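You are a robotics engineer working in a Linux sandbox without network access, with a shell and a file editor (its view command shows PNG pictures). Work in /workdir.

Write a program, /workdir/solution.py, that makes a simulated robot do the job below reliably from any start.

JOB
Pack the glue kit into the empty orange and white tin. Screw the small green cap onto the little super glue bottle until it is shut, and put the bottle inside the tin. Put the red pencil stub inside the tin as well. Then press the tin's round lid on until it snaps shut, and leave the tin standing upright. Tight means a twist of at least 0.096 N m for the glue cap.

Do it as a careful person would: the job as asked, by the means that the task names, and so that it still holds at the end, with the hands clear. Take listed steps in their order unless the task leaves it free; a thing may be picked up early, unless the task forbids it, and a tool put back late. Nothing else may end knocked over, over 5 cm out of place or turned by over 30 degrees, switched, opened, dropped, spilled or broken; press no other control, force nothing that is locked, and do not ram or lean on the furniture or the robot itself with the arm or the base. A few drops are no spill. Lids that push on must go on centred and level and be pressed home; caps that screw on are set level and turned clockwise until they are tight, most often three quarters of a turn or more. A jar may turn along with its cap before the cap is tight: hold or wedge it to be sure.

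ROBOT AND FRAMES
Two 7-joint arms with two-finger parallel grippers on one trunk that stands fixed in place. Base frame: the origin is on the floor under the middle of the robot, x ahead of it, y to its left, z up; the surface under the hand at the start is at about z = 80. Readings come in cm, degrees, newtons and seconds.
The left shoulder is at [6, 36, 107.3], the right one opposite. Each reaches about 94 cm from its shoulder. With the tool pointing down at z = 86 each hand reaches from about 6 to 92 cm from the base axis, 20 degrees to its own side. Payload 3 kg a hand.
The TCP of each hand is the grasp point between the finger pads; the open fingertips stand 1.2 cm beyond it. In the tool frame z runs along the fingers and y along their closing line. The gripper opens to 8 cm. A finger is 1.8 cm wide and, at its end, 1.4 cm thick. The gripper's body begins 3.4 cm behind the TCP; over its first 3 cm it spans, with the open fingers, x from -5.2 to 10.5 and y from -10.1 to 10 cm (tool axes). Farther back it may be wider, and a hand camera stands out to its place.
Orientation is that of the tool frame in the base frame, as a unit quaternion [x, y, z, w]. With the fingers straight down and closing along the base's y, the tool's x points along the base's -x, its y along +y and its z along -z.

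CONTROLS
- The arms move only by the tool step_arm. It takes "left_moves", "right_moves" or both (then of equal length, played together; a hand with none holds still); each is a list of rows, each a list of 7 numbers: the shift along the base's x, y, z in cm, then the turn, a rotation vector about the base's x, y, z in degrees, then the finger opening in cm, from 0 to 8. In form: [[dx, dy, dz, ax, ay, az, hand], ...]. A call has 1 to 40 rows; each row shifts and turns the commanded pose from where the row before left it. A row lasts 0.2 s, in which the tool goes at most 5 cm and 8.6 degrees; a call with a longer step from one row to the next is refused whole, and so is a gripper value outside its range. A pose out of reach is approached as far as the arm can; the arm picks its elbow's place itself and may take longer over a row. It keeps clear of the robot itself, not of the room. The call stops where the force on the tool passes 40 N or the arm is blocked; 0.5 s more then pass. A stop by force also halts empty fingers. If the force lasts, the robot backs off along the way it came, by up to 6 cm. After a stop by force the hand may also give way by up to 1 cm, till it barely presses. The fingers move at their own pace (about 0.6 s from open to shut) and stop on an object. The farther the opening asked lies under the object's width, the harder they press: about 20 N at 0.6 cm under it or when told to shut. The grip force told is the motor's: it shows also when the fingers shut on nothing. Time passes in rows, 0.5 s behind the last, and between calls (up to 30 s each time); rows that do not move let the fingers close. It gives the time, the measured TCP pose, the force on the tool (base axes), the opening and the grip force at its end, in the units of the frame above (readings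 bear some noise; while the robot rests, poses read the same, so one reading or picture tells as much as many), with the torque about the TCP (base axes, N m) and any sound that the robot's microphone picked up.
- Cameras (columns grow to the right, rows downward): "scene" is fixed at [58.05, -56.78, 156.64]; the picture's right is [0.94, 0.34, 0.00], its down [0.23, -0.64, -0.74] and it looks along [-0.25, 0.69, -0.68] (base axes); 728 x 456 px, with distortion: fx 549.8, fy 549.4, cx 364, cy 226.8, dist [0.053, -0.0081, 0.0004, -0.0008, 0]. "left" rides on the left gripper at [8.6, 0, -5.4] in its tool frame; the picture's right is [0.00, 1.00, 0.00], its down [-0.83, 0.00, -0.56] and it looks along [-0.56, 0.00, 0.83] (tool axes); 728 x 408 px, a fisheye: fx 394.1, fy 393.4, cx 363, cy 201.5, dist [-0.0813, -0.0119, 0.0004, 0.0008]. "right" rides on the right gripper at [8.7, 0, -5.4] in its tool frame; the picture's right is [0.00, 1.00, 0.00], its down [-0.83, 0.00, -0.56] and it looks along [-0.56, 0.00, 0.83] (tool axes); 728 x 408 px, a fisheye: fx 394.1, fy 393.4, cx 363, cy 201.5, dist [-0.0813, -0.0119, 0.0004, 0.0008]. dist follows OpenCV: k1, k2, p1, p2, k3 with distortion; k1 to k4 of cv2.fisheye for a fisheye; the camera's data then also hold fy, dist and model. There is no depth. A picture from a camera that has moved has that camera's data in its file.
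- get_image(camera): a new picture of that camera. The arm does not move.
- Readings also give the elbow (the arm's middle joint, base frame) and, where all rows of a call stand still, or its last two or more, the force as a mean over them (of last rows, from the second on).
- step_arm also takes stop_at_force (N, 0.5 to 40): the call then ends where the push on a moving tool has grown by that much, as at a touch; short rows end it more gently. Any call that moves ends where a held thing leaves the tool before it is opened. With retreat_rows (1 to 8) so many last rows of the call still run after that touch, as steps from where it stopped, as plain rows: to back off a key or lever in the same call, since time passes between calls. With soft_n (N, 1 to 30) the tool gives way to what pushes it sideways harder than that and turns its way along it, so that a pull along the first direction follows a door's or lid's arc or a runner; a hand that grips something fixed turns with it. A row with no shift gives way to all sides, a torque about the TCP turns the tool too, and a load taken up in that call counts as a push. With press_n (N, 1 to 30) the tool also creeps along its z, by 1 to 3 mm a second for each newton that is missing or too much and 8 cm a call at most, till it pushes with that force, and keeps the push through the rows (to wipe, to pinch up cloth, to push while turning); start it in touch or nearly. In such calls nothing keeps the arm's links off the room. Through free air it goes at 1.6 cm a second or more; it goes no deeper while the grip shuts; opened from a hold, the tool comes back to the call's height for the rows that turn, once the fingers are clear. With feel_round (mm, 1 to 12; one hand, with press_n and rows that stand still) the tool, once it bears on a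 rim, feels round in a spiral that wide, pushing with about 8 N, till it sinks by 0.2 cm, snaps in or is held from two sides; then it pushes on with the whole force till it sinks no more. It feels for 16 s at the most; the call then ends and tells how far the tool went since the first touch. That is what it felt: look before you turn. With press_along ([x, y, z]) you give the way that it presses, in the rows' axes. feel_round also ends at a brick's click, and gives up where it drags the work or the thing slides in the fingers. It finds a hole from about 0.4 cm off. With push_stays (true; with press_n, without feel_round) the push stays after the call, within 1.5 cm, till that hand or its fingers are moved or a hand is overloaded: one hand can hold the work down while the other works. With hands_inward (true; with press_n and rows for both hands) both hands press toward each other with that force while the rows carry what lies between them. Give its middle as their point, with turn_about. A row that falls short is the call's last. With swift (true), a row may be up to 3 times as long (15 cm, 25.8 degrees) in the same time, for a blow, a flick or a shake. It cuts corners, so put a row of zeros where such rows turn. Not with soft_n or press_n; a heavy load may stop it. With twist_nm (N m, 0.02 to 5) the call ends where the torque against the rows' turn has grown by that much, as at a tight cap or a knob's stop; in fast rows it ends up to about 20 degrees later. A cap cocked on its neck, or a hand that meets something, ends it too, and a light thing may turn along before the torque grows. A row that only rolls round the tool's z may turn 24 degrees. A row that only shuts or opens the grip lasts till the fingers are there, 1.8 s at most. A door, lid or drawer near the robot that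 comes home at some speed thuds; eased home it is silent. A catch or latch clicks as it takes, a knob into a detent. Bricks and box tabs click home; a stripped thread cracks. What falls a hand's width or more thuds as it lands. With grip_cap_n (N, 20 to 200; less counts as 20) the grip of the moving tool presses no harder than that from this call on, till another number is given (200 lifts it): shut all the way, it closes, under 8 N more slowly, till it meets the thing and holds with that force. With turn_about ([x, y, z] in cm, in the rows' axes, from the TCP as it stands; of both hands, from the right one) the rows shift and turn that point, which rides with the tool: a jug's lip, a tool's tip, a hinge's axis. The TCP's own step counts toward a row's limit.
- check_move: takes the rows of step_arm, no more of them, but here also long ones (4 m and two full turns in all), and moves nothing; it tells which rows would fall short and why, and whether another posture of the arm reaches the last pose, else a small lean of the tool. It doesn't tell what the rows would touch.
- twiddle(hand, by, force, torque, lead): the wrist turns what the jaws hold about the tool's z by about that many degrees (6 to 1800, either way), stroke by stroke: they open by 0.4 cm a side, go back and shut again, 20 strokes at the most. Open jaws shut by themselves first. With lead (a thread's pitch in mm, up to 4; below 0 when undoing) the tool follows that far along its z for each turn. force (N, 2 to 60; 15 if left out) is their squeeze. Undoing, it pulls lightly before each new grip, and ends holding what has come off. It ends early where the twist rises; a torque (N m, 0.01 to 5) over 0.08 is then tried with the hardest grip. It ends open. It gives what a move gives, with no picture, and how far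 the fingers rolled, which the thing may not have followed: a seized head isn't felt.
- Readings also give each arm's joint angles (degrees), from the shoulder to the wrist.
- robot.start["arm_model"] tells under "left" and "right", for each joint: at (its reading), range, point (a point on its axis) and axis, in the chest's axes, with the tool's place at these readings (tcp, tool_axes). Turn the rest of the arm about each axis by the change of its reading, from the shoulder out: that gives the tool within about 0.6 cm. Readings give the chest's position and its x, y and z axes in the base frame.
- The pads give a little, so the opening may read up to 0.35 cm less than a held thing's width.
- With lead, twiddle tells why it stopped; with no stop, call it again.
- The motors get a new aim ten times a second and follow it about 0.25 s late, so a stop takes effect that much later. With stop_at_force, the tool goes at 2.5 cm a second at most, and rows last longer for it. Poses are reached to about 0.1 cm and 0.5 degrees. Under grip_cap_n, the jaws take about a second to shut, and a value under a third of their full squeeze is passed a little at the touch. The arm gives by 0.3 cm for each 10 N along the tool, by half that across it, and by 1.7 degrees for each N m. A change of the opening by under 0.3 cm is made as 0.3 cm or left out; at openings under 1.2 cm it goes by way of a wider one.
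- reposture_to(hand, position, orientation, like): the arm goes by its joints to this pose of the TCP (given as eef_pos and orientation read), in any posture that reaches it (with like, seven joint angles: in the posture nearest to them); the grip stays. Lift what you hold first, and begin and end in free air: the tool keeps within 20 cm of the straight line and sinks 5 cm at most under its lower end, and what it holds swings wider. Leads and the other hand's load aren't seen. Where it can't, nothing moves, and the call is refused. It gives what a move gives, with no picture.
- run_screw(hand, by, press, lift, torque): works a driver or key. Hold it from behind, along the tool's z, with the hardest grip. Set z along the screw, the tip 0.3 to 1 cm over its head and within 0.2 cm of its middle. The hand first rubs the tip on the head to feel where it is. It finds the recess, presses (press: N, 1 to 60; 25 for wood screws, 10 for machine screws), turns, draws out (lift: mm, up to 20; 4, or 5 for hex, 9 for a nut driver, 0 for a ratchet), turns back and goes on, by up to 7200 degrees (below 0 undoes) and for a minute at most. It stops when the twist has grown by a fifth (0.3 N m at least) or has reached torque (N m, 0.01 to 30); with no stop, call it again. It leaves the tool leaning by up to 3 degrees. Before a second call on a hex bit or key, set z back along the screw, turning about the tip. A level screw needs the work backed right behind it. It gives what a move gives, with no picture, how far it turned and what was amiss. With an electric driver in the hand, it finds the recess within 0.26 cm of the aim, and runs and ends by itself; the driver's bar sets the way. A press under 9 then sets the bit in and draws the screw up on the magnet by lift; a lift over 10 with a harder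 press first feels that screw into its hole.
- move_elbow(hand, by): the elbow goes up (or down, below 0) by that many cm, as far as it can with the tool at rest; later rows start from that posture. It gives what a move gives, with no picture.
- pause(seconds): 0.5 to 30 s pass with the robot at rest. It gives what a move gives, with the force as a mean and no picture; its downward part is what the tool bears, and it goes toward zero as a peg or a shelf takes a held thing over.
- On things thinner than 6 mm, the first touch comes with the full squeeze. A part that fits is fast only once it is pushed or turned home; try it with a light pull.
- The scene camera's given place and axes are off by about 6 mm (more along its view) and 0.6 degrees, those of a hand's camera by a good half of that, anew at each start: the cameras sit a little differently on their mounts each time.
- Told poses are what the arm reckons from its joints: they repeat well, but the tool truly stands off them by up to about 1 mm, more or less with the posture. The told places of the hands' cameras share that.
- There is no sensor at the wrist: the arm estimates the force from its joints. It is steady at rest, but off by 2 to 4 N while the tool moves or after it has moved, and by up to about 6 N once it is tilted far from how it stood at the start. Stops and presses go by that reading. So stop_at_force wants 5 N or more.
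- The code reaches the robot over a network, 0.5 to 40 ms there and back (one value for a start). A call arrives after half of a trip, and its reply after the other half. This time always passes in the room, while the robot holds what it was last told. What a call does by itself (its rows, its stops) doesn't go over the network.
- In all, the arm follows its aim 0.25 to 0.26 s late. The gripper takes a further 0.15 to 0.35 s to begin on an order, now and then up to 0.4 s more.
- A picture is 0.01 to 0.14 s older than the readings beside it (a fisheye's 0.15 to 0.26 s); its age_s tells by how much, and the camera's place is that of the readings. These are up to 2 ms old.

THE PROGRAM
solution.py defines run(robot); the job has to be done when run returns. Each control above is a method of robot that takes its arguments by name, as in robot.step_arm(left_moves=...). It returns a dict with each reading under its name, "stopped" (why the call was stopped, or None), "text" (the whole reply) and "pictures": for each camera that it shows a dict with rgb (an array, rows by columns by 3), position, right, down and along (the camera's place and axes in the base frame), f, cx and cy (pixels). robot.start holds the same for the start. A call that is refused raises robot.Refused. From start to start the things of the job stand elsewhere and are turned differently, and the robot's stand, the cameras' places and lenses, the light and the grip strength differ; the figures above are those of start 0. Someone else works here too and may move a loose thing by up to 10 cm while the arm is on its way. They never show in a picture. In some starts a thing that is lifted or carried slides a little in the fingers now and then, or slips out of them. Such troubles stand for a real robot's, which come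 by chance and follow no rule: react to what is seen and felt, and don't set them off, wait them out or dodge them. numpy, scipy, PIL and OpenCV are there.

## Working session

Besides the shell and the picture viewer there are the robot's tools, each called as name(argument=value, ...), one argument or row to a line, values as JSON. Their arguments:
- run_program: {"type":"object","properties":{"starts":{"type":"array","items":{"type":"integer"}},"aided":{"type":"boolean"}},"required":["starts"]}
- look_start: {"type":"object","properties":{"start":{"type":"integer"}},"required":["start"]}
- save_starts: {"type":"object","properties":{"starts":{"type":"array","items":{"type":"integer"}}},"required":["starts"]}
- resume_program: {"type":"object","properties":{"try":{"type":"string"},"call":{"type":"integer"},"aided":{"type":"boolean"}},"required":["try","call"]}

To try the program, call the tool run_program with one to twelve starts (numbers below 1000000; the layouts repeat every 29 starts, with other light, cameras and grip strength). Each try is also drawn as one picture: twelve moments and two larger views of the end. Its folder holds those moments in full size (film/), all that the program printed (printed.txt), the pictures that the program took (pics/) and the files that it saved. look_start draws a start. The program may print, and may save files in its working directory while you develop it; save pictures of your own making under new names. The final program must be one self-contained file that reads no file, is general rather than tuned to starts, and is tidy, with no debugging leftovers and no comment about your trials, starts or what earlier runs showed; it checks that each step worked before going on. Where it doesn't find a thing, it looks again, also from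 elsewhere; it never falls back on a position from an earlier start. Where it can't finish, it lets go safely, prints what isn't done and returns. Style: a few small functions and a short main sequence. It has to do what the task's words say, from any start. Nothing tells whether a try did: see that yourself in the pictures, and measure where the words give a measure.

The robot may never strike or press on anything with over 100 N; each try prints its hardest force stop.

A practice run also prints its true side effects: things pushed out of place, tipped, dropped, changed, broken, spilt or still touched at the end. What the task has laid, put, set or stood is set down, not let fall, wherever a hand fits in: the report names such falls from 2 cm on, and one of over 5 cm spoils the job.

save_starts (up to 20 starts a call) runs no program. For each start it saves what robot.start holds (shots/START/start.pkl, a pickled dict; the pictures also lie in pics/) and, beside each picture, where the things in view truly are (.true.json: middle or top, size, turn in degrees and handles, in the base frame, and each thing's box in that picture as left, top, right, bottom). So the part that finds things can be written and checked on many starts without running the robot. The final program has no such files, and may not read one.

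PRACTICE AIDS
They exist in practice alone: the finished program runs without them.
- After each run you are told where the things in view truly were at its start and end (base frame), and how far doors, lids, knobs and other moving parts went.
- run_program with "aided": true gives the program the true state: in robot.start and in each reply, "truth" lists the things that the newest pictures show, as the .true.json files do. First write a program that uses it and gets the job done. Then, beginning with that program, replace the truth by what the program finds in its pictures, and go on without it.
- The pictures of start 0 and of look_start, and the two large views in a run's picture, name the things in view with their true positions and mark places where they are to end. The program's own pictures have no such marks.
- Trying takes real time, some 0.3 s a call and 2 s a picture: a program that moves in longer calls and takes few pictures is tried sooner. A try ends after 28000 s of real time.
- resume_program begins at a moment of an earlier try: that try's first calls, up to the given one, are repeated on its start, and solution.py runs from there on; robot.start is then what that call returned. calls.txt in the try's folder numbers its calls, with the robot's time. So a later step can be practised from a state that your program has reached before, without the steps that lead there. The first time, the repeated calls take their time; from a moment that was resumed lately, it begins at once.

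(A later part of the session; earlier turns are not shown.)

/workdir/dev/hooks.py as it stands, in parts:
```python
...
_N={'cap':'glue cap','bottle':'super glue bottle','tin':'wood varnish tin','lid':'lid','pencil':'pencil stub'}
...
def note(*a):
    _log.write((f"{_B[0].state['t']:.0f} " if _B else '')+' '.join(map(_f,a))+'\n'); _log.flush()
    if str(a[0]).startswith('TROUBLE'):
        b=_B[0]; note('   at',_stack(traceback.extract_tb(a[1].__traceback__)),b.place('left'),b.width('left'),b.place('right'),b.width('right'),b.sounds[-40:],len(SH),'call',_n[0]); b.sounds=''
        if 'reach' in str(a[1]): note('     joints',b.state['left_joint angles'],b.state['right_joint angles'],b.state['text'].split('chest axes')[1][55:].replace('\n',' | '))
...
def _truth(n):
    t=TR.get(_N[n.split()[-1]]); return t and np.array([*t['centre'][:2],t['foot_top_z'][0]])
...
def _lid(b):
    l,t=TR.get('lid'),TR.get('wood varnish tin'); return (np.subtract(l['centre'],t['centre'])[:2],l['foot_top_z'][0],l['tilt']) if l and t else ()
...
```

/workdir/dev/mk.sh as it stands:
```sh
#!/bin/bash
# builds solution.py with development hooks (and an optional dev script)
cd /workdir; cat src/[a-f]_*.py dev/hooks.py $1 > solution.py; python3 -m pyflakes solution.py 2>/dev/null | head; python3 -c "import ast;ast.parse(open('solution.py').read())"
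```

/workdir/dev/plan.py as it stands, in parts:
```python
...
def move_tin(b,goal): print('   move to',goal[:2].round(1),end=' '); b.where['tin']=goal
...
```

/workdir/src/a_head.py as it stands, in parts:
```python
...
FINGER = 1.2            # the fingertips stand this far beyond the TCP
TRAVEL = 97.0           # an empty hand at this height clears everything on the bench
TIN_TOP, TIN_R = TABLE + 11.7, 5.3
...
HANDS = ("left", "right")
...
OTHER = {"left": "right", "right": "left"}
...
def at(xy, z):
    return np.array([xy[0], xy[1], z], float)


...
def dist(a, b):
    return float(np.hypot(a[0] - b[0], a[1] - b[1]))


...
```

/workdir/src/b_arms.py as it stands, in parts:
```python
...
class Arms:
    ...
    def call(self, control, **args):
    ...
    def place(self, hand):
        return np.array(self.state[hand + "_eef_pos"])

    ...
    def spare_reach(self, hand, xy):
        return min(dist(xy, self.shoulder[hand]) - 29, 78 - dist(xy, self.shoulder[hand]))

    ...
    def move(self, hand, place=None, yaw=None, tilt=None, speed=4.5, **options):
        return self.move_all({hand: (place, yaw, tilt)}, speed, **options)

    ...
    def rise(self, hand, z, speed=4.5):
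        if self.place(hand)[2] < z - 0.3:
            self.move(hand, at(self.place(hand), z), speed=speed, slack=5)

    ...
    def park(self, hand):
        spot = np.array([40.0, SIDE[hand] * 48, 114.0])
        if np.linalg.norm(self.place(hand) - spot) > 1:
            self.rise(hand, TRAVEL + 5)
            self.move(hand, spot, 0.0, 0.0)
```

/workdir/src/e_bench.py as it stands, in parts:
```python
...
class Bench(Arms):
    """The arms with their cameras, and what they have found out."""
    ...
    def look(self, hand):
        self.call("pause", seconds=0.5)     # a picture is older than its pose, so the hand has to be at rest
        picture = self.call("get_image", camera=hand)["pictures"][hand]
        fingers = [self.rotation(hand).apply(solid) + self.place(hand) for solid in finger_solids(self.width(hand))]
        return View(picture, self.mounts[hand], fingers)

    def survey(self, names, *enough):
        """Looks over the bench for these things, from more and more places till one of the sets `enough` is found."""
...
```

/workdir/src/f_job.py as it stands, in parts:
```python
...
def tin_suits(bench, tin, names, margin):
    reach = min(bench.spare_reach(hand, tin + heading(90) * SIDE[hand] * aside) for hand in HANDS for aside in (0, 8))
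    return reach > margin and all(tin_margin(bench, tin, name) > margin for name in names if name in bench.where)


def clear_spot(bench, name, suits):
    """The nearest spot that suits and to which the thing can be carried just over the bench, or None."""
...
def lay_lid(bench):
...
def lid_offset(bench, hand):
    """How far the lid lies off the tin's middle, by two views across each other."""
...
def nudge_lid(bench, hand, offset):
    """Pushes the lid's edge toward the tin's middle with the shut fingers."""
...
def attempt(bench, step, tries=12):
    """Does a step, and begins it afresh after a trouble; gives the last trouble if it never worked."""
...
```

run_program(
  starts=[15,16,17,18,19,20,21,22,23,24,25,26],
)

```text
start 15: the program ran to its end; ended at 439 s after 290 calls; force stops 0; side effects: none; picture: runs/041_start15/film.png
truly, at the start (base frame, cm): super glue bottle middle [56.4, 7.7, 83.9], turned -33.0 degrees; wood varnish tin middle [48.3, 18.0, 85.8], turned 76.0 degrees; pencil stub middle [48.5, -26.4, 80.4], turned 18.0 degrees; glue cap middle [52.0, 30.0, 81.4], turned -90.0 degrees; lid middle [48.0, -18.0, 80.2], turned -90.0 degrees; sanding block middle [62.5, -7.0, 81.5], turned -82.0 degrees
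truly, at the end (base frame, cm): super glue bottle middle [41.8, 19.5, 84.3], turned 37.0 degrees; wood varnish tin middle [41.3, 20.2, 85.8], turned 77.0 degrees; lid middle [41.3, 20.2, 91.9], turned -90.0 degrees; glue cap middle [41.8, 19.5, 87.1], turned 136.0 degrees; maple test piece middle [64.0, -53.5, 80.9], turned -86.0 degrees
truly, parts that move: bar clamp screw handle turns from -432 (shut) to 4032 (open) degrees: 0 at the start, 0 to 0 on the way, 0 at the end; bar clamp pad slides from -3 (shut) to 28 (open) mm: 0 at the start, 0 to 0 on the way, 0 at the end; bar clamp clutch lever turns from 0 (shut) to 14 (open) degrees: -0 at the start, -0 to -0 on the way, -0 at the end; bar clamp jaw slides from 30 (shut) to 325 (open) mm: 122.5 at the start, 122.5 to 122.5 on the way, 122.5 at the end; caliper slider slides from 0 (shut) to 150 (open) mm: 0 at the start, 0 to 0 on the way, 0 at the end

start 16: the program ran to its end; ended at 1180 s after 814 calls; force stops 0; side effects: none; picture: runs/041_start16/film.png
truly, at the start (base frame, cm): super glue bottle middle [72.2, 34.9, 83.9], turned -65.0 degrees; wood varnish tin middle [46.8, 19.1, 85.8], turned -57.0 degrees; pencil stub middle [40.7, 4.9, 80.4], turned -51.0 degrees; glue cap middle [52.0, 30.0, 81.4], turned -90.0 degrees; sanding block middle [62.5, -7.0, 81.5], turned -82.0 degrees; pine spacer block middle [76.5, 45.0, 80.9], turned -10.0 degrees
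truly, at the end (base frame, cm): wood varnish tin middle [49.3, 22.0, 85.8], turned -59.0 degrees; lid middle [49.2, 22.0, 92.1], turned -90.0 degrees; maple test piece middle [64.0, -53.5, 80.9], turned -86.0 degrees
truly, parts that move: bar clamp screw handle turns from -432 (shut) to 4032 (open) degrees: 0 at the start, 0 to 0 on the way, 0 at the end; bar clamp pad slides from -3 (shut) to 28 (open) mm: 0 at the start, 0 to 0 on the way, 0 at the end; bar clamp clutch lever turns from 0 (shut) to 14 (open) degrees: -0 at the start, -0 to -0 on the way, -0 at the end; bar clamp jaw slides from 30 (shut) to 325 (open) mm: 122.5 at the start, 122.5 to 122.5 on the way, 122.5 at the end; caliper slider slides from 0 (shut) to 150 (open) mm: 0 at the start, 0 to 0 on the way, 0 at the end; caliper power button slides from 0 (shut) to 1 (open) mm: -0 at the start, -0 to -0 on the way, -0 at the end; caliper zero button slides from 0 (shut) to 1 (open) mm: -0 at the start, -0 to -0 on the way, -0 at the end
Beginning pack_glue again because the tin is not where it was.
Beginning shut_tin again because the lid does not snap shut.
Beginning shut_tin again because the lid does not snap shut.
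Beginning shut_tin again because the lid does not snap shut.
Beginning shut_tin again because the lid does not snap shut.
Beginning shut_tin again because the lid does not snap shut.
Beginning shut_tin again because the lid does not snap shut.
Beginning shut_tin again because the lid does not snap shut.
Beginning shut_tin again because the lid does not snap shut.
Beginning shut_tin again because the lid does not snap shut.
Beginning shut_tin again because the lid does not snap shut.
Beginning shut_tin again because the lid does not snap shut.
Beginning shut_tin again because the lid does not snap shut.
Stopped because the lid does not snap shut. Not done: the tin is not shut

start 17: the program ran to its end; ended at 433 s after 303 calls; force stops 0; side effects: none; picture: runs/041_start17/film.png
truly, at the start (base frame, cm): super glue bottle middle [65.8, 6.8, 83.9], turned -138.0 degrees; wood varnish tin middle [45.5, 11.9, 85.8], turned 163.0 degrees; pencil stub middle [43.5, -29.5, 80.4], turned -175.0 degrees; lid middle [53.0, -23.0, 80.2], turned -90.0 degrees; glue cap middle [57.0, 25.0, 81.4], turned -90.0 degrees; torn glue card middle [70.6, -29.7, 80.0], turned -15.0 degrees; sanding block middle [67.5, -12.0, 81.5], turned -82.0 degrees; pine spacer block middle [81.5, 40.0, 80.9], turned -10.0 degrees; card shim middle [83.5, -27.5, 80.0], turned -78.0 degrees; card shim middle [86.0, -33.5, 80.0], turned -110.0 degrees
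truly, at the end (base frame, cm): wood varnish tin middle [45.6, 11.9, 85.8], turned 163.0 degrees; lid middle [45.6, 11.9, 91.9], turned -90.0 degrees
truly, parts that move: bar clamp screw handle turns from -432 (shut) to 4032 (open) degrees: 0 at the start, 0 to 0 on the way, 0 at the end; bar clamp pad slides from -3 (shut) to 28 (open) mm: 0 at the start, 0 to 0 on the way, 0 at the end; bar clamp clutch lever turns from 0 (shut) to 14 (open) degrees: -0 at the start, -0 to -0 on the way, -0 at the end; bar clamp jaw slides from 30 (shut) to 325 (open) mm: 122.5 at the start, 122.5 to 122.5 on the way, 122.5 at the end; caliper slider slides from 0 (shut) to 150 (open) mm: 0 at the start, 0 to 0 on the way, 0 at the end; caliper power button slides from 0 (shut) to 1 (open) mm: -0 at the start, -0 to -0 on the way, -0 at the end; caliper zero button slides from 0 (shut) to 1 (open) mm: -0 at the start, -0 to -0 on the way, -0 at the end

start 18: the program ran to its end; ended at 434 s after 301 calls; force stops 0; side effects: none; picture: runs/041_start18/film.png
truly, at the start (base frame, cm): super glue bottle middle [48.3, 37.8, 83.9], turned 97.0 degrees; wood varnish tin middle [48.1, 0.9, 85.8], turned 3.0 degrees; pencil stub middle [55.9, -6.1, 80.4], turned -80.0 degrees; sanding block middle [62.5, -12.0, 81.5], turned -82.0 degrees; bar clamp screw handle middle [76.4, -2.9, 81.3], turned to 0.0 degrees (shut -432.0, open 4032.0); lid middle [48.0, -23.0, 80.2], turned -90.0 degrees; glue cap middle [52.0, 25.0, 81.4], turned -90.0 degrees
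truly, at the end (base frame, cm): wood varnish tin middle [48.4, 8.1, 85.8], turned 3.0 degrees; maple test piece middle [64.0, -58.5, 80.9], turned -86.0 degrees
truly, parts that move: bar clamp screw handle turns from -432 (shut) to 4032 (open) degrees: 0 at the start, 0 to 0 on the way, 0 at the end; bar clamp pad slides from -3 (shut) to 28 (open) mm: 0 at the start, 0 to 0 on the way, 0 at the end; bar clamp clutch lever turns from 0 (shut) to 14 (open) degrees: -0 at the start, -0 to -0 on the way, -0 at the end; bar clamp jaw slides from 30 (shut) to 325 (open) mm: 122.5 at the start, 122.5 to 122.5 on the way, 122.5 at the end; caliper slider slides from 0 (shut) to 150 (open) mm: 0 at the start, 0 to 0 on the way, 0 at the end; caliper power button slides from 0 (shut) to 1 (open) mm: -0 at the start, -0 to -0 on the way, -0 at the end; caliper zero button slides from 0 (shut) to 1 (open) mm: -0 at the start, -0 to -0 on the way, -0 at the end

start 19: the program ran to its end; ended at 644 s after 428 calls; force stops 0; side effects: none; picture: runs/041_start19/film.png
truly, at the start (base frame, cm): super glue bottle middle [69.2, 26.7, 83.9], turned 66.0 degrees; wood varnish tin middle [37.4, 11.3, 85.8], turned 42.0 degrees; pencil stub middle [36.2, -31.3, 80.4], turned -81.0 degrees; sanding block middle [62.5, -17.0, 81.5], turned -82.0 degrees; bar clamp pad middle [80.6, -18.6, 81.3], slid to 0.0 (shut -0.3, open 2.8); torn glue card middle [65.6, -34.7, 80.0], turned -15.0 degrees; bar clamp screw handle middle [76.4, -7.9, 81.3], turned to 0.0 degrees (shut -432.0, open 4032.0); lid middle [48.0, -28.0, 80.2], turned -90.0 degrees; bar clamp clutch lever middle [83.1, -12.9, 81.3], turned to -0.0 degrees (shut 0.0, open 14.0); card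 shim middle [78.5, -32.5, 80.0], turned -78.0 degrees; bar clamp jaw middle [84.6, -14.1, 81.3], slid to 12.25 (shut 3.0, open 32.5); bar clamp middle [81.9, -10.8, 81.3], turned -69.0 degrees
truly, at the end (base frame, cm): wood varnish tin middle [37.4, 11.4, 85.8], turned 42.0 degrees; lid middle [37.4, 11.4, 91.9], turned -90.0 degrees; maple test piece middle [64.0, -63.5, 80.9], turned -86.0 degrees; torn glue card middle [65.6, -34.7, 80.0], turned -15.0 degrees
truly, parts that move: bar clamp pad slides from -3 (shut) to 28 (open) mm: 0 at the start, 0 to 0 on the way, 0 at the end; bar clamp screw handle turns from -432 (shut) to 4032 (open) degrees: 0 at the start, 0 to 0 on the way, 0 at the end; bar clamp clutch lever turns from 0 (shut) to 14 (open) degrees: -0 at the start, -0 to -0 on the way, -0 at the end; bar clamp jaw slides from 30 (shut) to 325 (open) mm: 122.5 at the start, 122.5 to 122.5 on the way, 122.5 at the end; caliper slider slides from 0 (shut) to 150 (open) mm: 0 at the start, 0 to 0 on the way, 0 at the end; caliper zero button slides from 0 (shut) to 1 (open) mm: -0 at the start, -0 to -0 on the way, -0 at the end
Beginning pack_glue again because a move ended early: stopped in row 8 (left hand): the held thing left the tool; the commanded pose is now the measured one.
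Beginning pack_glue again because the cap had fallen over.
Beginning pack_pencil again because the pencil is not seen in the tin.

start 20: the program ran to its end; ended at 439 s after 295 calls; force stops 0; side effects: none; picture: runs/041_start20/film.png
truly, at the start (base frame, cm): super glue bottle middle [63.3, -0.8, 83.9], turned 158.0 degrees; wood varnish tin middle [54.6, 3.1, 85.8], turned 94.0 degrees; pencil stub middle [49.2, -12.4, 80.4], turned -162.0 degrees; sanding block middle [62.5, -17.0, 81.5], turned -82.0 degrees; lid middle [48.0, -28.0, 80.2], turned -90.0 degrees; glue cap middle [52.0, 20.0, 81.4], turned -90.0 degrees; torn glue card middle [65.6, -34.7, 80.0], turned -15.0 degrees; bar clamp screw handle middle [76.4, -7.9, 81.3], turned to 0.0 degrees (shut -432.0, open 4032.0)
truly, at the end (base frame, cm): super glue bottle middle [45.6, 6.1, 84.3], turned -136.0 degrees; wood varnish tin middle [45.0, 6.8, 85.8], turned 92.0 degrees; maple test piece middle [64.0, -63.5, 80.9], turned -86.0 degrees; torn glue card middle [65.6, -34.7, 80.0], turned -15.0 degrees
truly, parts that move: bar clamp screw handle turns from -432 (shut) to 4032 (open) degrees: 0 at the start, 0 to 0 on the way, 0 at the end; bar clamp pad slides from -3 (shut) to 28 (open) mm: 0 at the start, 0 to 0 on the way, 0 at the end; bar clamp clutch lever turns from 0 (shut) to 14 (open) degrees: -0 at the start, -0 to -0 on the way, -0 at the end; bar clamp jaw slides from 30 (shut) to 325 (open) mm: 122.5 at the start, 122.5 to 122.5 on the way, 122.5 at the end; caliper slider slides from 0 (shut) to 150 (open) mm: 0 at the start, 0 to 0 on the way, 0 at the end; caliper power button slides from 0 (shut) to 1 (open) mm: -0 at the start,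 -0 to -0 on the way, -0 at the end; caliper zero button slides from 0 (shut) to 1 (open) mm: -0 at the start, -0 to -0 on the way, -0 at the end

start 21: the program ran to its end; ended at 430 s after 300 calls; force stops 0; side effects: none; picture: runs/041_start21/film.png
truly, at the start (base frame, cm): super glue bottle middle [56.5, 11.1, 83.9], turned -85.0 degrees; wood varnish tin middle [37.2, -4.0, 85.8], turned 38.0 degrees; pencil stub middle [55.4, -29.9, 80.4], turned -66.0 degrees; glue cap middle [52.0, 20.0, 81.4], turned -90.0 degrees; sanding block middle [62.5, -17.0, 81.5], turned -82.0 degrees; pine spacer block middle [76.5, 35.0, 80.9], turned -10.0 degrees; lid middle [48.0, -28.0, 80.2], turned -90.0 degrees; clamping batten middle [84.5, 35.0, 80.9], turned -84.0 degrees; torn glue card middle [65.6, -34.7, 80.0], turned -15.0 degrees
truly, at the end (base frame, cm): wood varnish tin middle [37.5, -4.2, 85.8], turned 38.0 degrees; maple test piece middle [64.0, -63.5, 80.9], turned -86.0 degrees; torn glue card middle [65.6, -34.7, 80.0], turned -15.0 degrees
truly, parts that move: bar clamp pad slides from -3 (shut) to 28 (open) mm: 0 at the start, 0 to 0 on the way, 0 at the end; bar clamp screw handle turns from -432 (shut) to 4032 (open) degrees: 0 at the start, 0 to 0 on the way, 0 at the end; bar clamp clutch lever turns from 0 (shut) to 14 (open) degrees: -0 at the start, -0 to -0 on the way, -0 at the end; bar clamp jaw slides from 30 (shut) to 325 (open) mm: 122.5 at the start, 122.5 to 122.5 on the way, 122.5 at the end; caliper slider slides from 0 (shut) to 150 (open) mm: 0 at the start, 0 to 0 on the way, 0 at the end; caliper power button slides from 0 (shut) to 1 (open) mm: -0 at the start, -0 to -0 on the way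, -0 at the end; caliper zero button slides from 0 (shut) to 1 (open) mm: -0 at the start, -0 to -0 on the way, -0 at the end

start 22: the program ran to its end; ended at 451 s after 307 calls; force stops 0; side effects: none; picture: runs/041_start22/film.png
truly, at the start (base frame, cm): super glue bottle middle [59.3, 24.3, 83.9], turned -114.0 degrees; wood varnish tin middle [56.7, 14.7, 85.8], turned -108.0 degrees; pencil stub middle [46.2, 8.3, 80.4], turned 94.0 degrees; sanding block middle [62.5, -12.0, 81.5], turned -82.0 degrees; glue cap middle [52.0, 25.0, 81.4], turned -90.0 degrees; bar clamp screw handle middle [76.4, -2.9, 81.3], turned to 0.0 degrees (shut -432.0, open 4032.0); lid middle [48.0, -23.0, 80.2], turned -90.0 degrees
truly, at the end (base frame, cm): wood varnish tin middle [65.2, 6.6, 85.8], turned -107.0 degrees; maple test piece middle [64.0, -58.5, 80.9], turned -86.0 degrees
truly, parts that move: bar clamp screw handle turns from -432 (shut) to 4032 (open) degrees: 0 at the start, 0 to 0 on the way, 0 at the end; bar clamp pad slides from -3 (shut) to 28 (open) mm: 0 at the start, 0 to 0 on the way, 0 at the end; bar clamp clutch lever turns from 0 (shut) to 14 (open) degrees: -0 at the start, -0 to -0 on the way, -0 at the end; bar clamp jaw slides from 30 (shut) to 325 (open) mm: 122.5 at the start, 122.5 to 122.5 on the way, 122.5 at the end; caliper slider slides from 0 (shut) to 150 (open) mm: 0 at the start, 0 to 0 on the way, 0 at the end; caliper zero button slides from 0 (shut) to 1 (open) mm: -0 at the start, -0 to -0 on the way, -0 at the end; caliper power button slides from 0 (shut) to 1 (open) mm: -0 at the start, -0 to -0 on the way, -0 at the end

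start 23: the program ran to its end; ended at 504 s after 341 calls; force stops 0; side effects: none; picture: runs/041_start23/film.png
truly, at the start (base frame, cm): super glue bottle middle [67.4, 20.1, 83.9], turned 103.0 degrees; wood varnish tin middle [48.8, -5.2, 85.8], turned 73.0 degrees; pencil stub middle [41.9, -16.5, 80.4], turned 62.0 degrees; glue cap middle [57.0, 25.0, 81.4], turned -90.0 degrees; lid middle [53.0, -23.0, 80.2], turned -90.0 degrees; sanding block middle [67.5, -12.0, 81.5], turned -82.0 degrees; torn glue card middle [70.6, -29.7, 80.0], turned -15.0 degrees
truly, at the end (base frame, cm): wood varnish tin middle [53.3, 6.8, 85.8], turned 71.0 degrees
truly, parts that move: bar clamp screw handle turns from -432 (shut) to 4032 (open) degrees: 0 at the start, 0 to 0 on the way, 0 at the end; bar clamp pad slides from -3 (shut) to 28 (open) mm: 0 at the start, 0 to 0 on the way, 0 at the end; bar clamp clutch lever turns from 0 (shut) to 14 (open) degrees: -0 at the start, -0 to -0 on the way, -0 at the end; bar clamp jaw slides from 30 (shut) to 325 (open) mm: 122.5 at the start, 122.5 to 122.5 on the way, 122.5 at the end; caliper slider slides from 0 (shut) to 150 (open) mm: 0 at the start, 0 to 0 on the way, 0 at the end; caliper power button slides from 0 (shut) to 1 (open) mm: -0 at the start, -0 to -0 on the way, -0 at the end; caliper zero button slides from 0 (shut) to 1 (open) mm: -0 at the start, -0 to -0 on the way, -0 at the end
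Beginning pack_glue again because the tin is not where it was.

start 24: the program ran to its end; ended at 417 s after 280 calls; force stops 0; side effects: none; picture: runs/041_start24/film.png
truly, at the start (base frame, cm): super glue bottle middle [68.4, 14.2, 83.9], turned -30.0 degrees; wood varnish tin middle [43.4, 14.0, 85.8], turned 4.0 degrees; pencil stub middle [47.8, -7.3, 80.4], turned -170.0 degrees; glue cap middle [57.0, 30.0, 81.4], turned -90.0 degrees; sanding block middle [67.5, -7.0, 81.5], turned -82.0 degrees; lid middle [53.0, -18.0, 80.2], turned -90.0 degrees; torn glue card middle [70.6, -24.7, 80.0], turned -15.0 degrees; bar clamp screw handle middle [81.4, 2.1, 81.3], turned to 0.0 degrees (shut -432.0, open 4032.0)
truly, at the end (base frame, cm): wood varnish tin middle [43.5, 14.1, 85.8], turned 4.0 degrees; lid middle [43.5, 14.1, 91.9], turned -90.0 degrees; glue cap middle [43.1, 13.3, 87.1], turned 48.0 degrees; maple test piece middle [69.0, -53.5, 80.9], turned -86.0 degrees
truly, parts that move: bar clamp screw handle turns from -432 (shut) to 4032 (open) degrees: 0 at the start, 0 to 0 on the way, 0 at the end; bar clamp pad slides from -3 (shut) to 28 (open) mm: 0 at the start, 0 to 0 on the way, 0 at the end; bar clamp clutch lever turns from 0 (shut) to 14 (open) degrees: -0 at the start, -0 to -0 on the way, -0 at the end; bar clamp jaw slides from 30 (shut) to 325 (open) mm: 122.5 at the start, 122.5 to 122.5 on the way, 122.5 at the end; caliper slider slides from 0 (shut) to 150 (open) mm: 0 at the start, 0 to 0 on the way, 0 at the end; caliper zero button slides from 0 (shut) to 1 (open) mm: -0 at the start, -0 to -0 on the way, -0 at the end; caliper power button slides from 0 (shut) to 1 (open) mm: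 -0 at the start, -0 to -0 on the way, -0 at the end

start 25: the program ran to its end; ended at 450 s after 305 calls; force stops 0; side effects: none; picture: runs/041_start25/film.png
truly, at the start (base frame, cm): super glue bottle middle [64.2, 17.2, 83.9], turned -38.0 degrees; wood varnish tin middle [49.1, 13.7, 85.8], turned -81.0 degrees; pencil stub middle [47.4, 0.8, 80.4], turned -11.0 degrees; sanding block middle [62.5, -7.0, 81.5], turned -82.0 degrees; bar clamp pad middle [80.6, -8.6, 81.3], slid to 0.0 (shut -0.3, open 2.8); bar clamp screw handle middle [76.4, 2.1, 81.3], turned to 0.0 degrees (shut -432.0, open 4032.0); bar clamp clutch lever middle [83.1, -2.9, 81.3], turned to -0.0 degrees (shut 0.0, open 14.0); torn glue card middle [65.6, -24.7, 80.0], turned -15.0 degrees; bar clamp jaw middle [84.6, -4.1, 81.3], slid to 12.25 (shut 3.0, open 32.5); glue cap middle [52.0, 30.0, 81.4], turned -90.0 degrees; card shim middle [78.5, -22.5, 80.0], turned -78.0 degrees; bar clamp middle [81.9, -0.8, 81.3], turned -69.0 degrees; lid middle [48.0, -18.0, 80.2], turned -90.0 degrees; card shim middle [81.0, -28.5, 80.0], turned -110.0 degrees
truly, at the end (base frame, cm): super glue bottle middle [42.0, 18.2, 84.3], turned 13.0 degrees; wood varnish tin middle [41.3, 19.0, 85.8], turned -81.0 degrees; lid middle [41.3, 19.0, 91.9], turned -90.0 degrees; glue cap middle [42.0, 18.2, 87.1], turned 127.0 degrees; maple test piece middle [64.0, -53.5, 80.9], turned -86.0 degrees
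truly, parts that move: bar clamp pad slides from -3 (shut) to 28 (open) mm: 0 at the start, 0 to 0 on the way, 0 at the end; bar clamp screw handle turns from -432 (shut) to 4032 (open) degrees: 0 at the start, 0 to 0 on the way, 0 at the end; bar clamp clutch lever turns from 0 (shut) to 14 (open) degrees: -0 at the start, -0 to -0 on the way, -0 at the end; bar clamp jaw slides from 30 (shut) to 325 (open) mm: 122.5 at the start, 122.5 to 122.5 on the way, 122.5 at the end; caliper slider slides from 0 (shut) to 150 (open) mm: 0 at the start, 0 to 0 on the way, 0 at the end; caliper power button slides from 0 (shut) to 1 (open) mm: -0 at the start, -0 to -0 on the way, -0 at the end; caliper zero button slides from 0 (shut) to 1 (open) mm: -0 at the start, -0 to -0 on the way, -0 at the end

start 26: the program ran to its end; ended at 689 s after 492 calls; force stops 1, the hardest at 40 N; side effects: varnish was pushed out of place; picture: runs/041_start26/film.png
truly, at the start (base frame, cm): super glue bottle middle [46.8, -3.4, 83.9], turned -42.0 degrees; wood varnish tin middle [36.9, -10.4, 85.8], turned 6.0 degrees; pencil stub middle [55.1, -34.6, 80.4], turned -127.0 degrees; lid middle [48.0, -28.0, 80.2], turned -90.0 degrees; glue cap middle [52.0, 20.0, 81.4], turned -90.0 degrees; sanding block middle [62.5, -17.0, 81.5], turned -82.0 degrees; torn glue card middle [65.6, -34.7, 80.0], turned -15.0 degrees
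truly, at the end (base frame, cm): wood varnish tin middle [39.8, 28.3, 85.8], turned 8.0 degrees; lid middle [39.8, 28.3, 91.9], turned -89.0 degrees; maple test piece middle [64.0, -63.5, 80.9], turned -86.0 degrees; torn glue card middle [65.6, -34.7, 80.0], turned -15.0 degrees
truly, parts that move: bar clamp screw handle turns from -432 (shut) to 4032 (open) degrees: 0 at the start, 0 to 0 on the way, 0 at the end; bar clamp pad slides from -3 (shut) to 28 (open) mm: 0 at the start, 0 to 0 on the way, 0 at the end; bar clamp clutch lever turns from 0 (shut) to 14 (open) degrees: -0 at the start, -0 to -0 on the way, -0 at the end; bar clamp jaw slides from 30 (shut) to 325 (open) mm: 122.5 at the start, 122.5 to 122.5 on the way, 122.5 at the end; caliper slider slides from 0 (shut) to 150 (open) mm: 0 at the start, 0 to 0 on the way, 0 at the end
Beginning pack_glue again because a move ended early: stopped in row 27 (left hand): the held thing left the tool; the commanded pose is now the measured one.
Beginning pack_pencil again because a move ended early: stopped in row 6 (right hand): the held thing left the tool; the commanded pose is now the measured one.
Beginning pack_pencil again because a move ended early: stopped in row 11 (left hand): the held thing left the tool; the commanded pose is now the measured one.
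Beginning pack_pencil again because the pencil is not seen in the tin.
```

View /workdir/runs/041_start26/film.png

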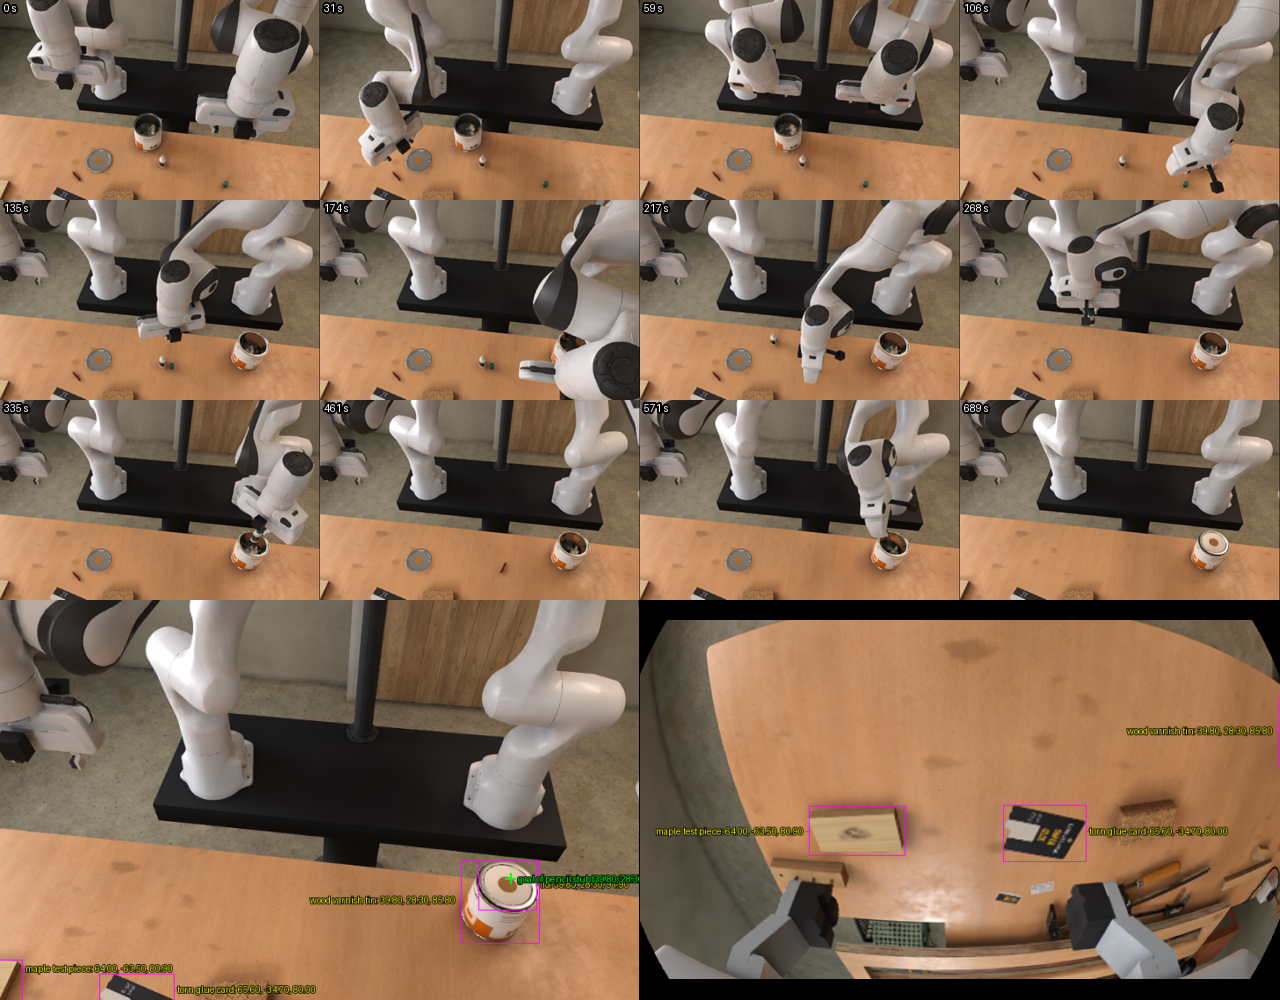

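View /workdir/runs/041_start16/film.png

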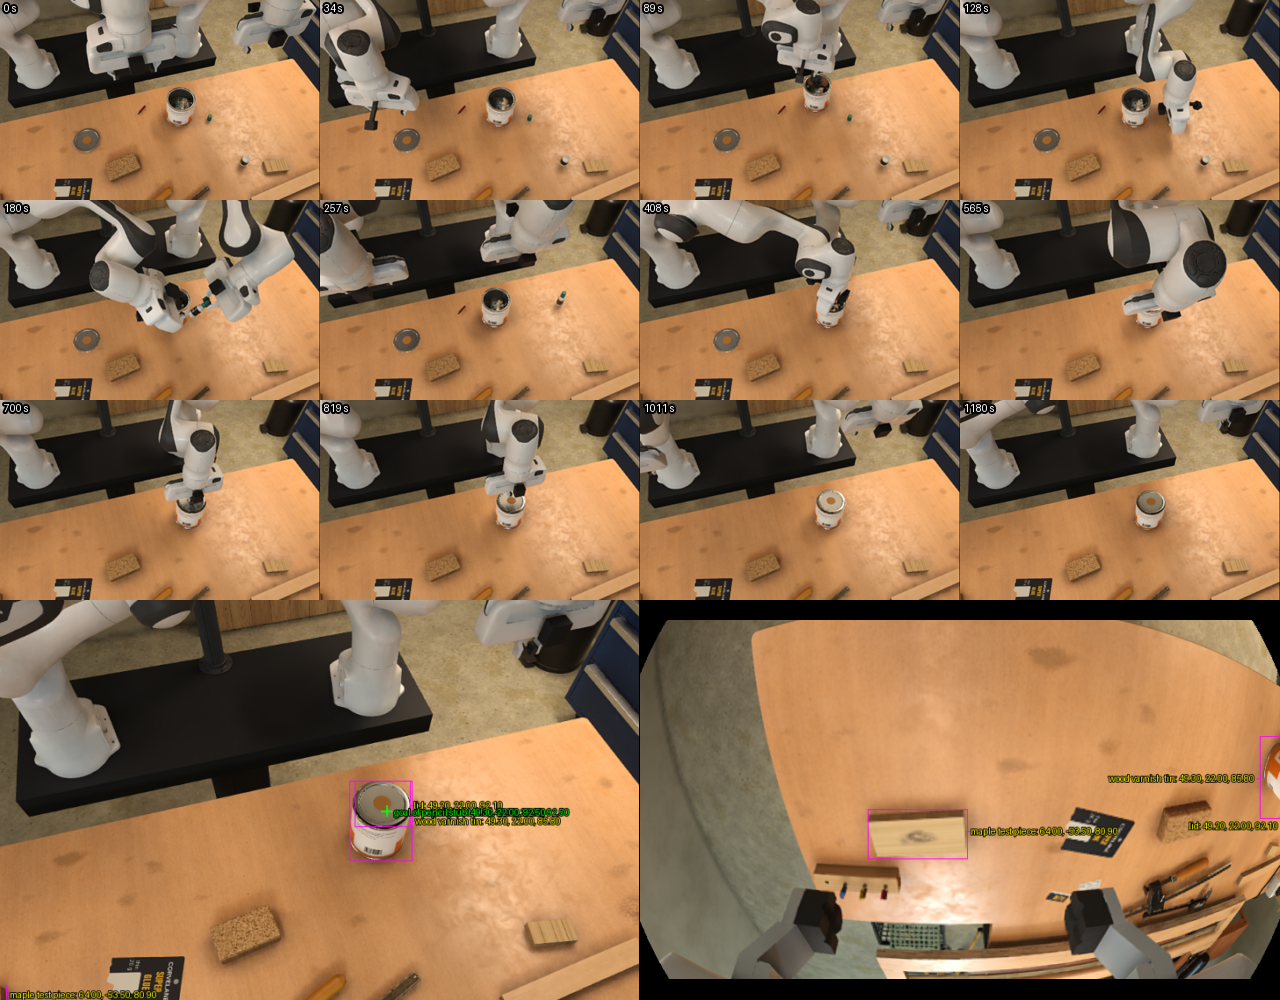

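```bash
cd /workdir; ls runs/041_start16 runs/041_start16/pics | head -20; cat runs/041_start16/printed.txt | head -3; awk '$2>520 && $2<640' runs/041_start16/calls.txt | tr '\n' ';'; echo; grep -h -B1 -A1 "STOP.*press_lid" runs/040_start*/log.txt | grep STOP | cut -c1-12,62-100,165-260
```

```text
runs/041_start16:
calls.txt
film
film.png
pics
printed.txt
solution.py

runs/041_start16/pics:
000_left.json
000_left.png
000_right.json
000_right.png
000_scene.json
000_scene.png
003_left.json
003_left.png
006_right.json
006_right.png
009_left.json
Beginning pack_glue again because the tin is not where it was.
Beginning shut_tin again because the lid does not snap shut.
Beginning shut_tin again because the lid does not snap shut.
374 522.3 s step_arm;375 528.0 s step_arm;376 529.5 s step_arm;377 531.4 s step_arm;378 532.3 s step_arm;379 534.2 s step_arm;380 537.3 s step_arm;381 538.3 s pause;382 538.3 s get_image;383 539.4 s pause;384 539.4 s get_image;385 543.9 s step_arm;386 544.9 s pause;387 544.9 s get_image;388 545.9 s pause;389 545.9 s get_image;390 550.4 s step_arm;391 551.4 s pause;392 551.4 s get_image;393 552.4 s pause;394 552.4 s get_image;395 557.4 s step_arm;396 558.4 s pause;397 558.4 s get_image;398 559.4 s pause;399 559.5 s get_image;400 565.0 s step_arm;401 568.7 s step_arm;402 569.4 s step_arm;403 570.4 s pause;404 570.4 s get_image;405 573.4 s step_arm;406 574.1 s step_arm;407 575.1 s pause;408 575.1 s get_image;409 578.1 s step_arm;410 584.2 s step_arm;411 585.0 s step_arm;412 586.1 s step_arm;413 587.0 s step_arm;414 588.9 s step_arm;415 591.8 s step_arm;416 592.8 s pause;417 592.8 s get_image;418 593.8 s pause;419 593.8 s get_image;420 597.5 s step_arm;421 598.5 s pause;422 598.5 s get_image;423 599.6 s pause;424 599.6 s get_image;425 603.4 s step_arm;426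 604.4 s pause;427 604.4 s get_image;428 605.4 s pause;429 605.4 s get_image;430 610.0 s step_arm;431 611.0 s pause;432 611.0 s get_image;433 612.0 s pause;434 612.0 s get_image;435 616.7 s step_arm;436 617.7 s pause;437 617.7 s get_image;438 618.8 s pause;439 618.8 s get_image;440 622.7 s step_arm;441 625.8 s step_arm;442 626.5 s step_arm;443 627.5 s pause;444 627.5 s get_image;445 630.5 s step_arm;446 631.2 s step_arm;447 632.2 s pause;448 632.2 s get_image;449 635.0 s step_arm;
497 STOP _rue>move_all>play stopped in row 40 (lefthe  [0.1, 1.2, 3.6] [-0.5, 1.2, -0.8] call 358
433 STOP _rue>move_all>play stopped in row 34 (lefthe  [1.2, 1.1, 3.1] [1.8, -3.5, 0.5] call 308
422 STOP _rue>move_all>play stopped in row 40 (righthe [-0.3, 0.3, 0.6] [-0.9, -2.3, 4.7] call 307
462 STOP _rue>move_all>play stopped in row 39 (lefthe  [0.5, -0.7, 3.9] [-0.1, -0.7, 0.6] call 324
463 STOP _rue>move_all>play stopped in row 33 (righthe [3.0, -0.5, 0.7] [-0.6, -1.3, 3.5] call 332
401 STOP _rue>move_all>play stopped in row 30 (righthe [-0.5, -0.2, 0.7] [-0.4, 0.4, 4.0] call 280
450 STOP _rue>move_all>play stopped in row 38 (lefthe  [0.4, 0.5, 2.7] [0.3, -0.5, 1.3] call 323
402 STOP _rue>move_all>play stopped in row 39 (lefthe  [0.0, 1.6, 3.9] [0.7, 1.1, -1.3] call 301
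411 STOP _rue>move_all>play stopped in row 24 (lefthe  [-2.8, 0.6, 7.7] [0.1, 0.0, -0.9] call 308
439 STOP _rue>move_all>play stopped in row 37 (lefthe  [-0.8, -1.4, 5.0] [0.1, -0.8, 2.2] call 327
```

```bash
cd /workdir && cat > dev/snap.py <<'E'

def ramp(bench,hand):
    f0=np.array(bench.call('pause',seconds=0.5)[hand+'_force']); note('ramp from',bench.place(hand),f0,bench.state[hand+'_joint angles'])
    bench.sounds=''; sent=0
    for step in [0.5,0.3,0.2]+[0.1]*22:
        sent+=step
        r=bench.call('step_arm',**{hand+'_moves':[[0,0,-step,0,0,0,0]]+[[0,0,0,0,0,0,0]]*2})
        note('   ramp',round(sent,2),bench.place(hand),np.array(r[hand+'_force'])-f0,bench.sounds,r['stopped'] or '')
        if bench.sounds or r['stopped']: break
    bench.rise(hand,TRAVEL+2); bench.look(hand); note('after',*_lid(bench),{k:v['centre'] for k,v in TR.items() if k in _N.values()})
DS={(38,2):24,(39,-1):26,(42,3):29,(38,-14):31,(40,-1):34}
def dev_run(robot):
    bench=Bench(robot)
    if robot.start['t']>100:
        bench.opening['left']=0; ramp(bench,'left'); return
    attempt(bench,ready_right_camera)
    bench.survey(("tin", "cap", "bottle", "pencil", "lid"),{'tin','lid'})
    t=_truth('tin'); D=[d for k,d in DS.items() if dist(k,t)<0.8]
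    if D:
        goal=clear_spot(bench,'tin',lambda s:abs(dist(s,t)-D[0])<0.5 and tin_suits(bench,s,('lid',),1))
        note('D',D,goal)
        if goal is not None: move_tin(bench,goal)
    def lay(bench):
        bench.survey(("tin", "lid"),{'tin','lid'}); lay_lid(bench)
    attempt(bench,lay)
    hand = max(HANDS, key=lambda hand: bench.spare_reach(hand, bench.where["laid lid"]))
    bench.park(OTHER[hand]); bench.opening[hand] = 0.0
    for k in range(3):
        offset = lid_offset(bench, hand); note("lid offset", offset)
        if np.linalg.norm(offset) < 0.18: break
        nudge_lid(bench, hand, offset)
    bench.move(hand, at(bench.where["laid lid"], TIN_TOP + FINGER + 0.9), speed=2)
    ramp(bench,hand)
E
dev/mk.sh dev/snap.py
```

```text
(no output)
```

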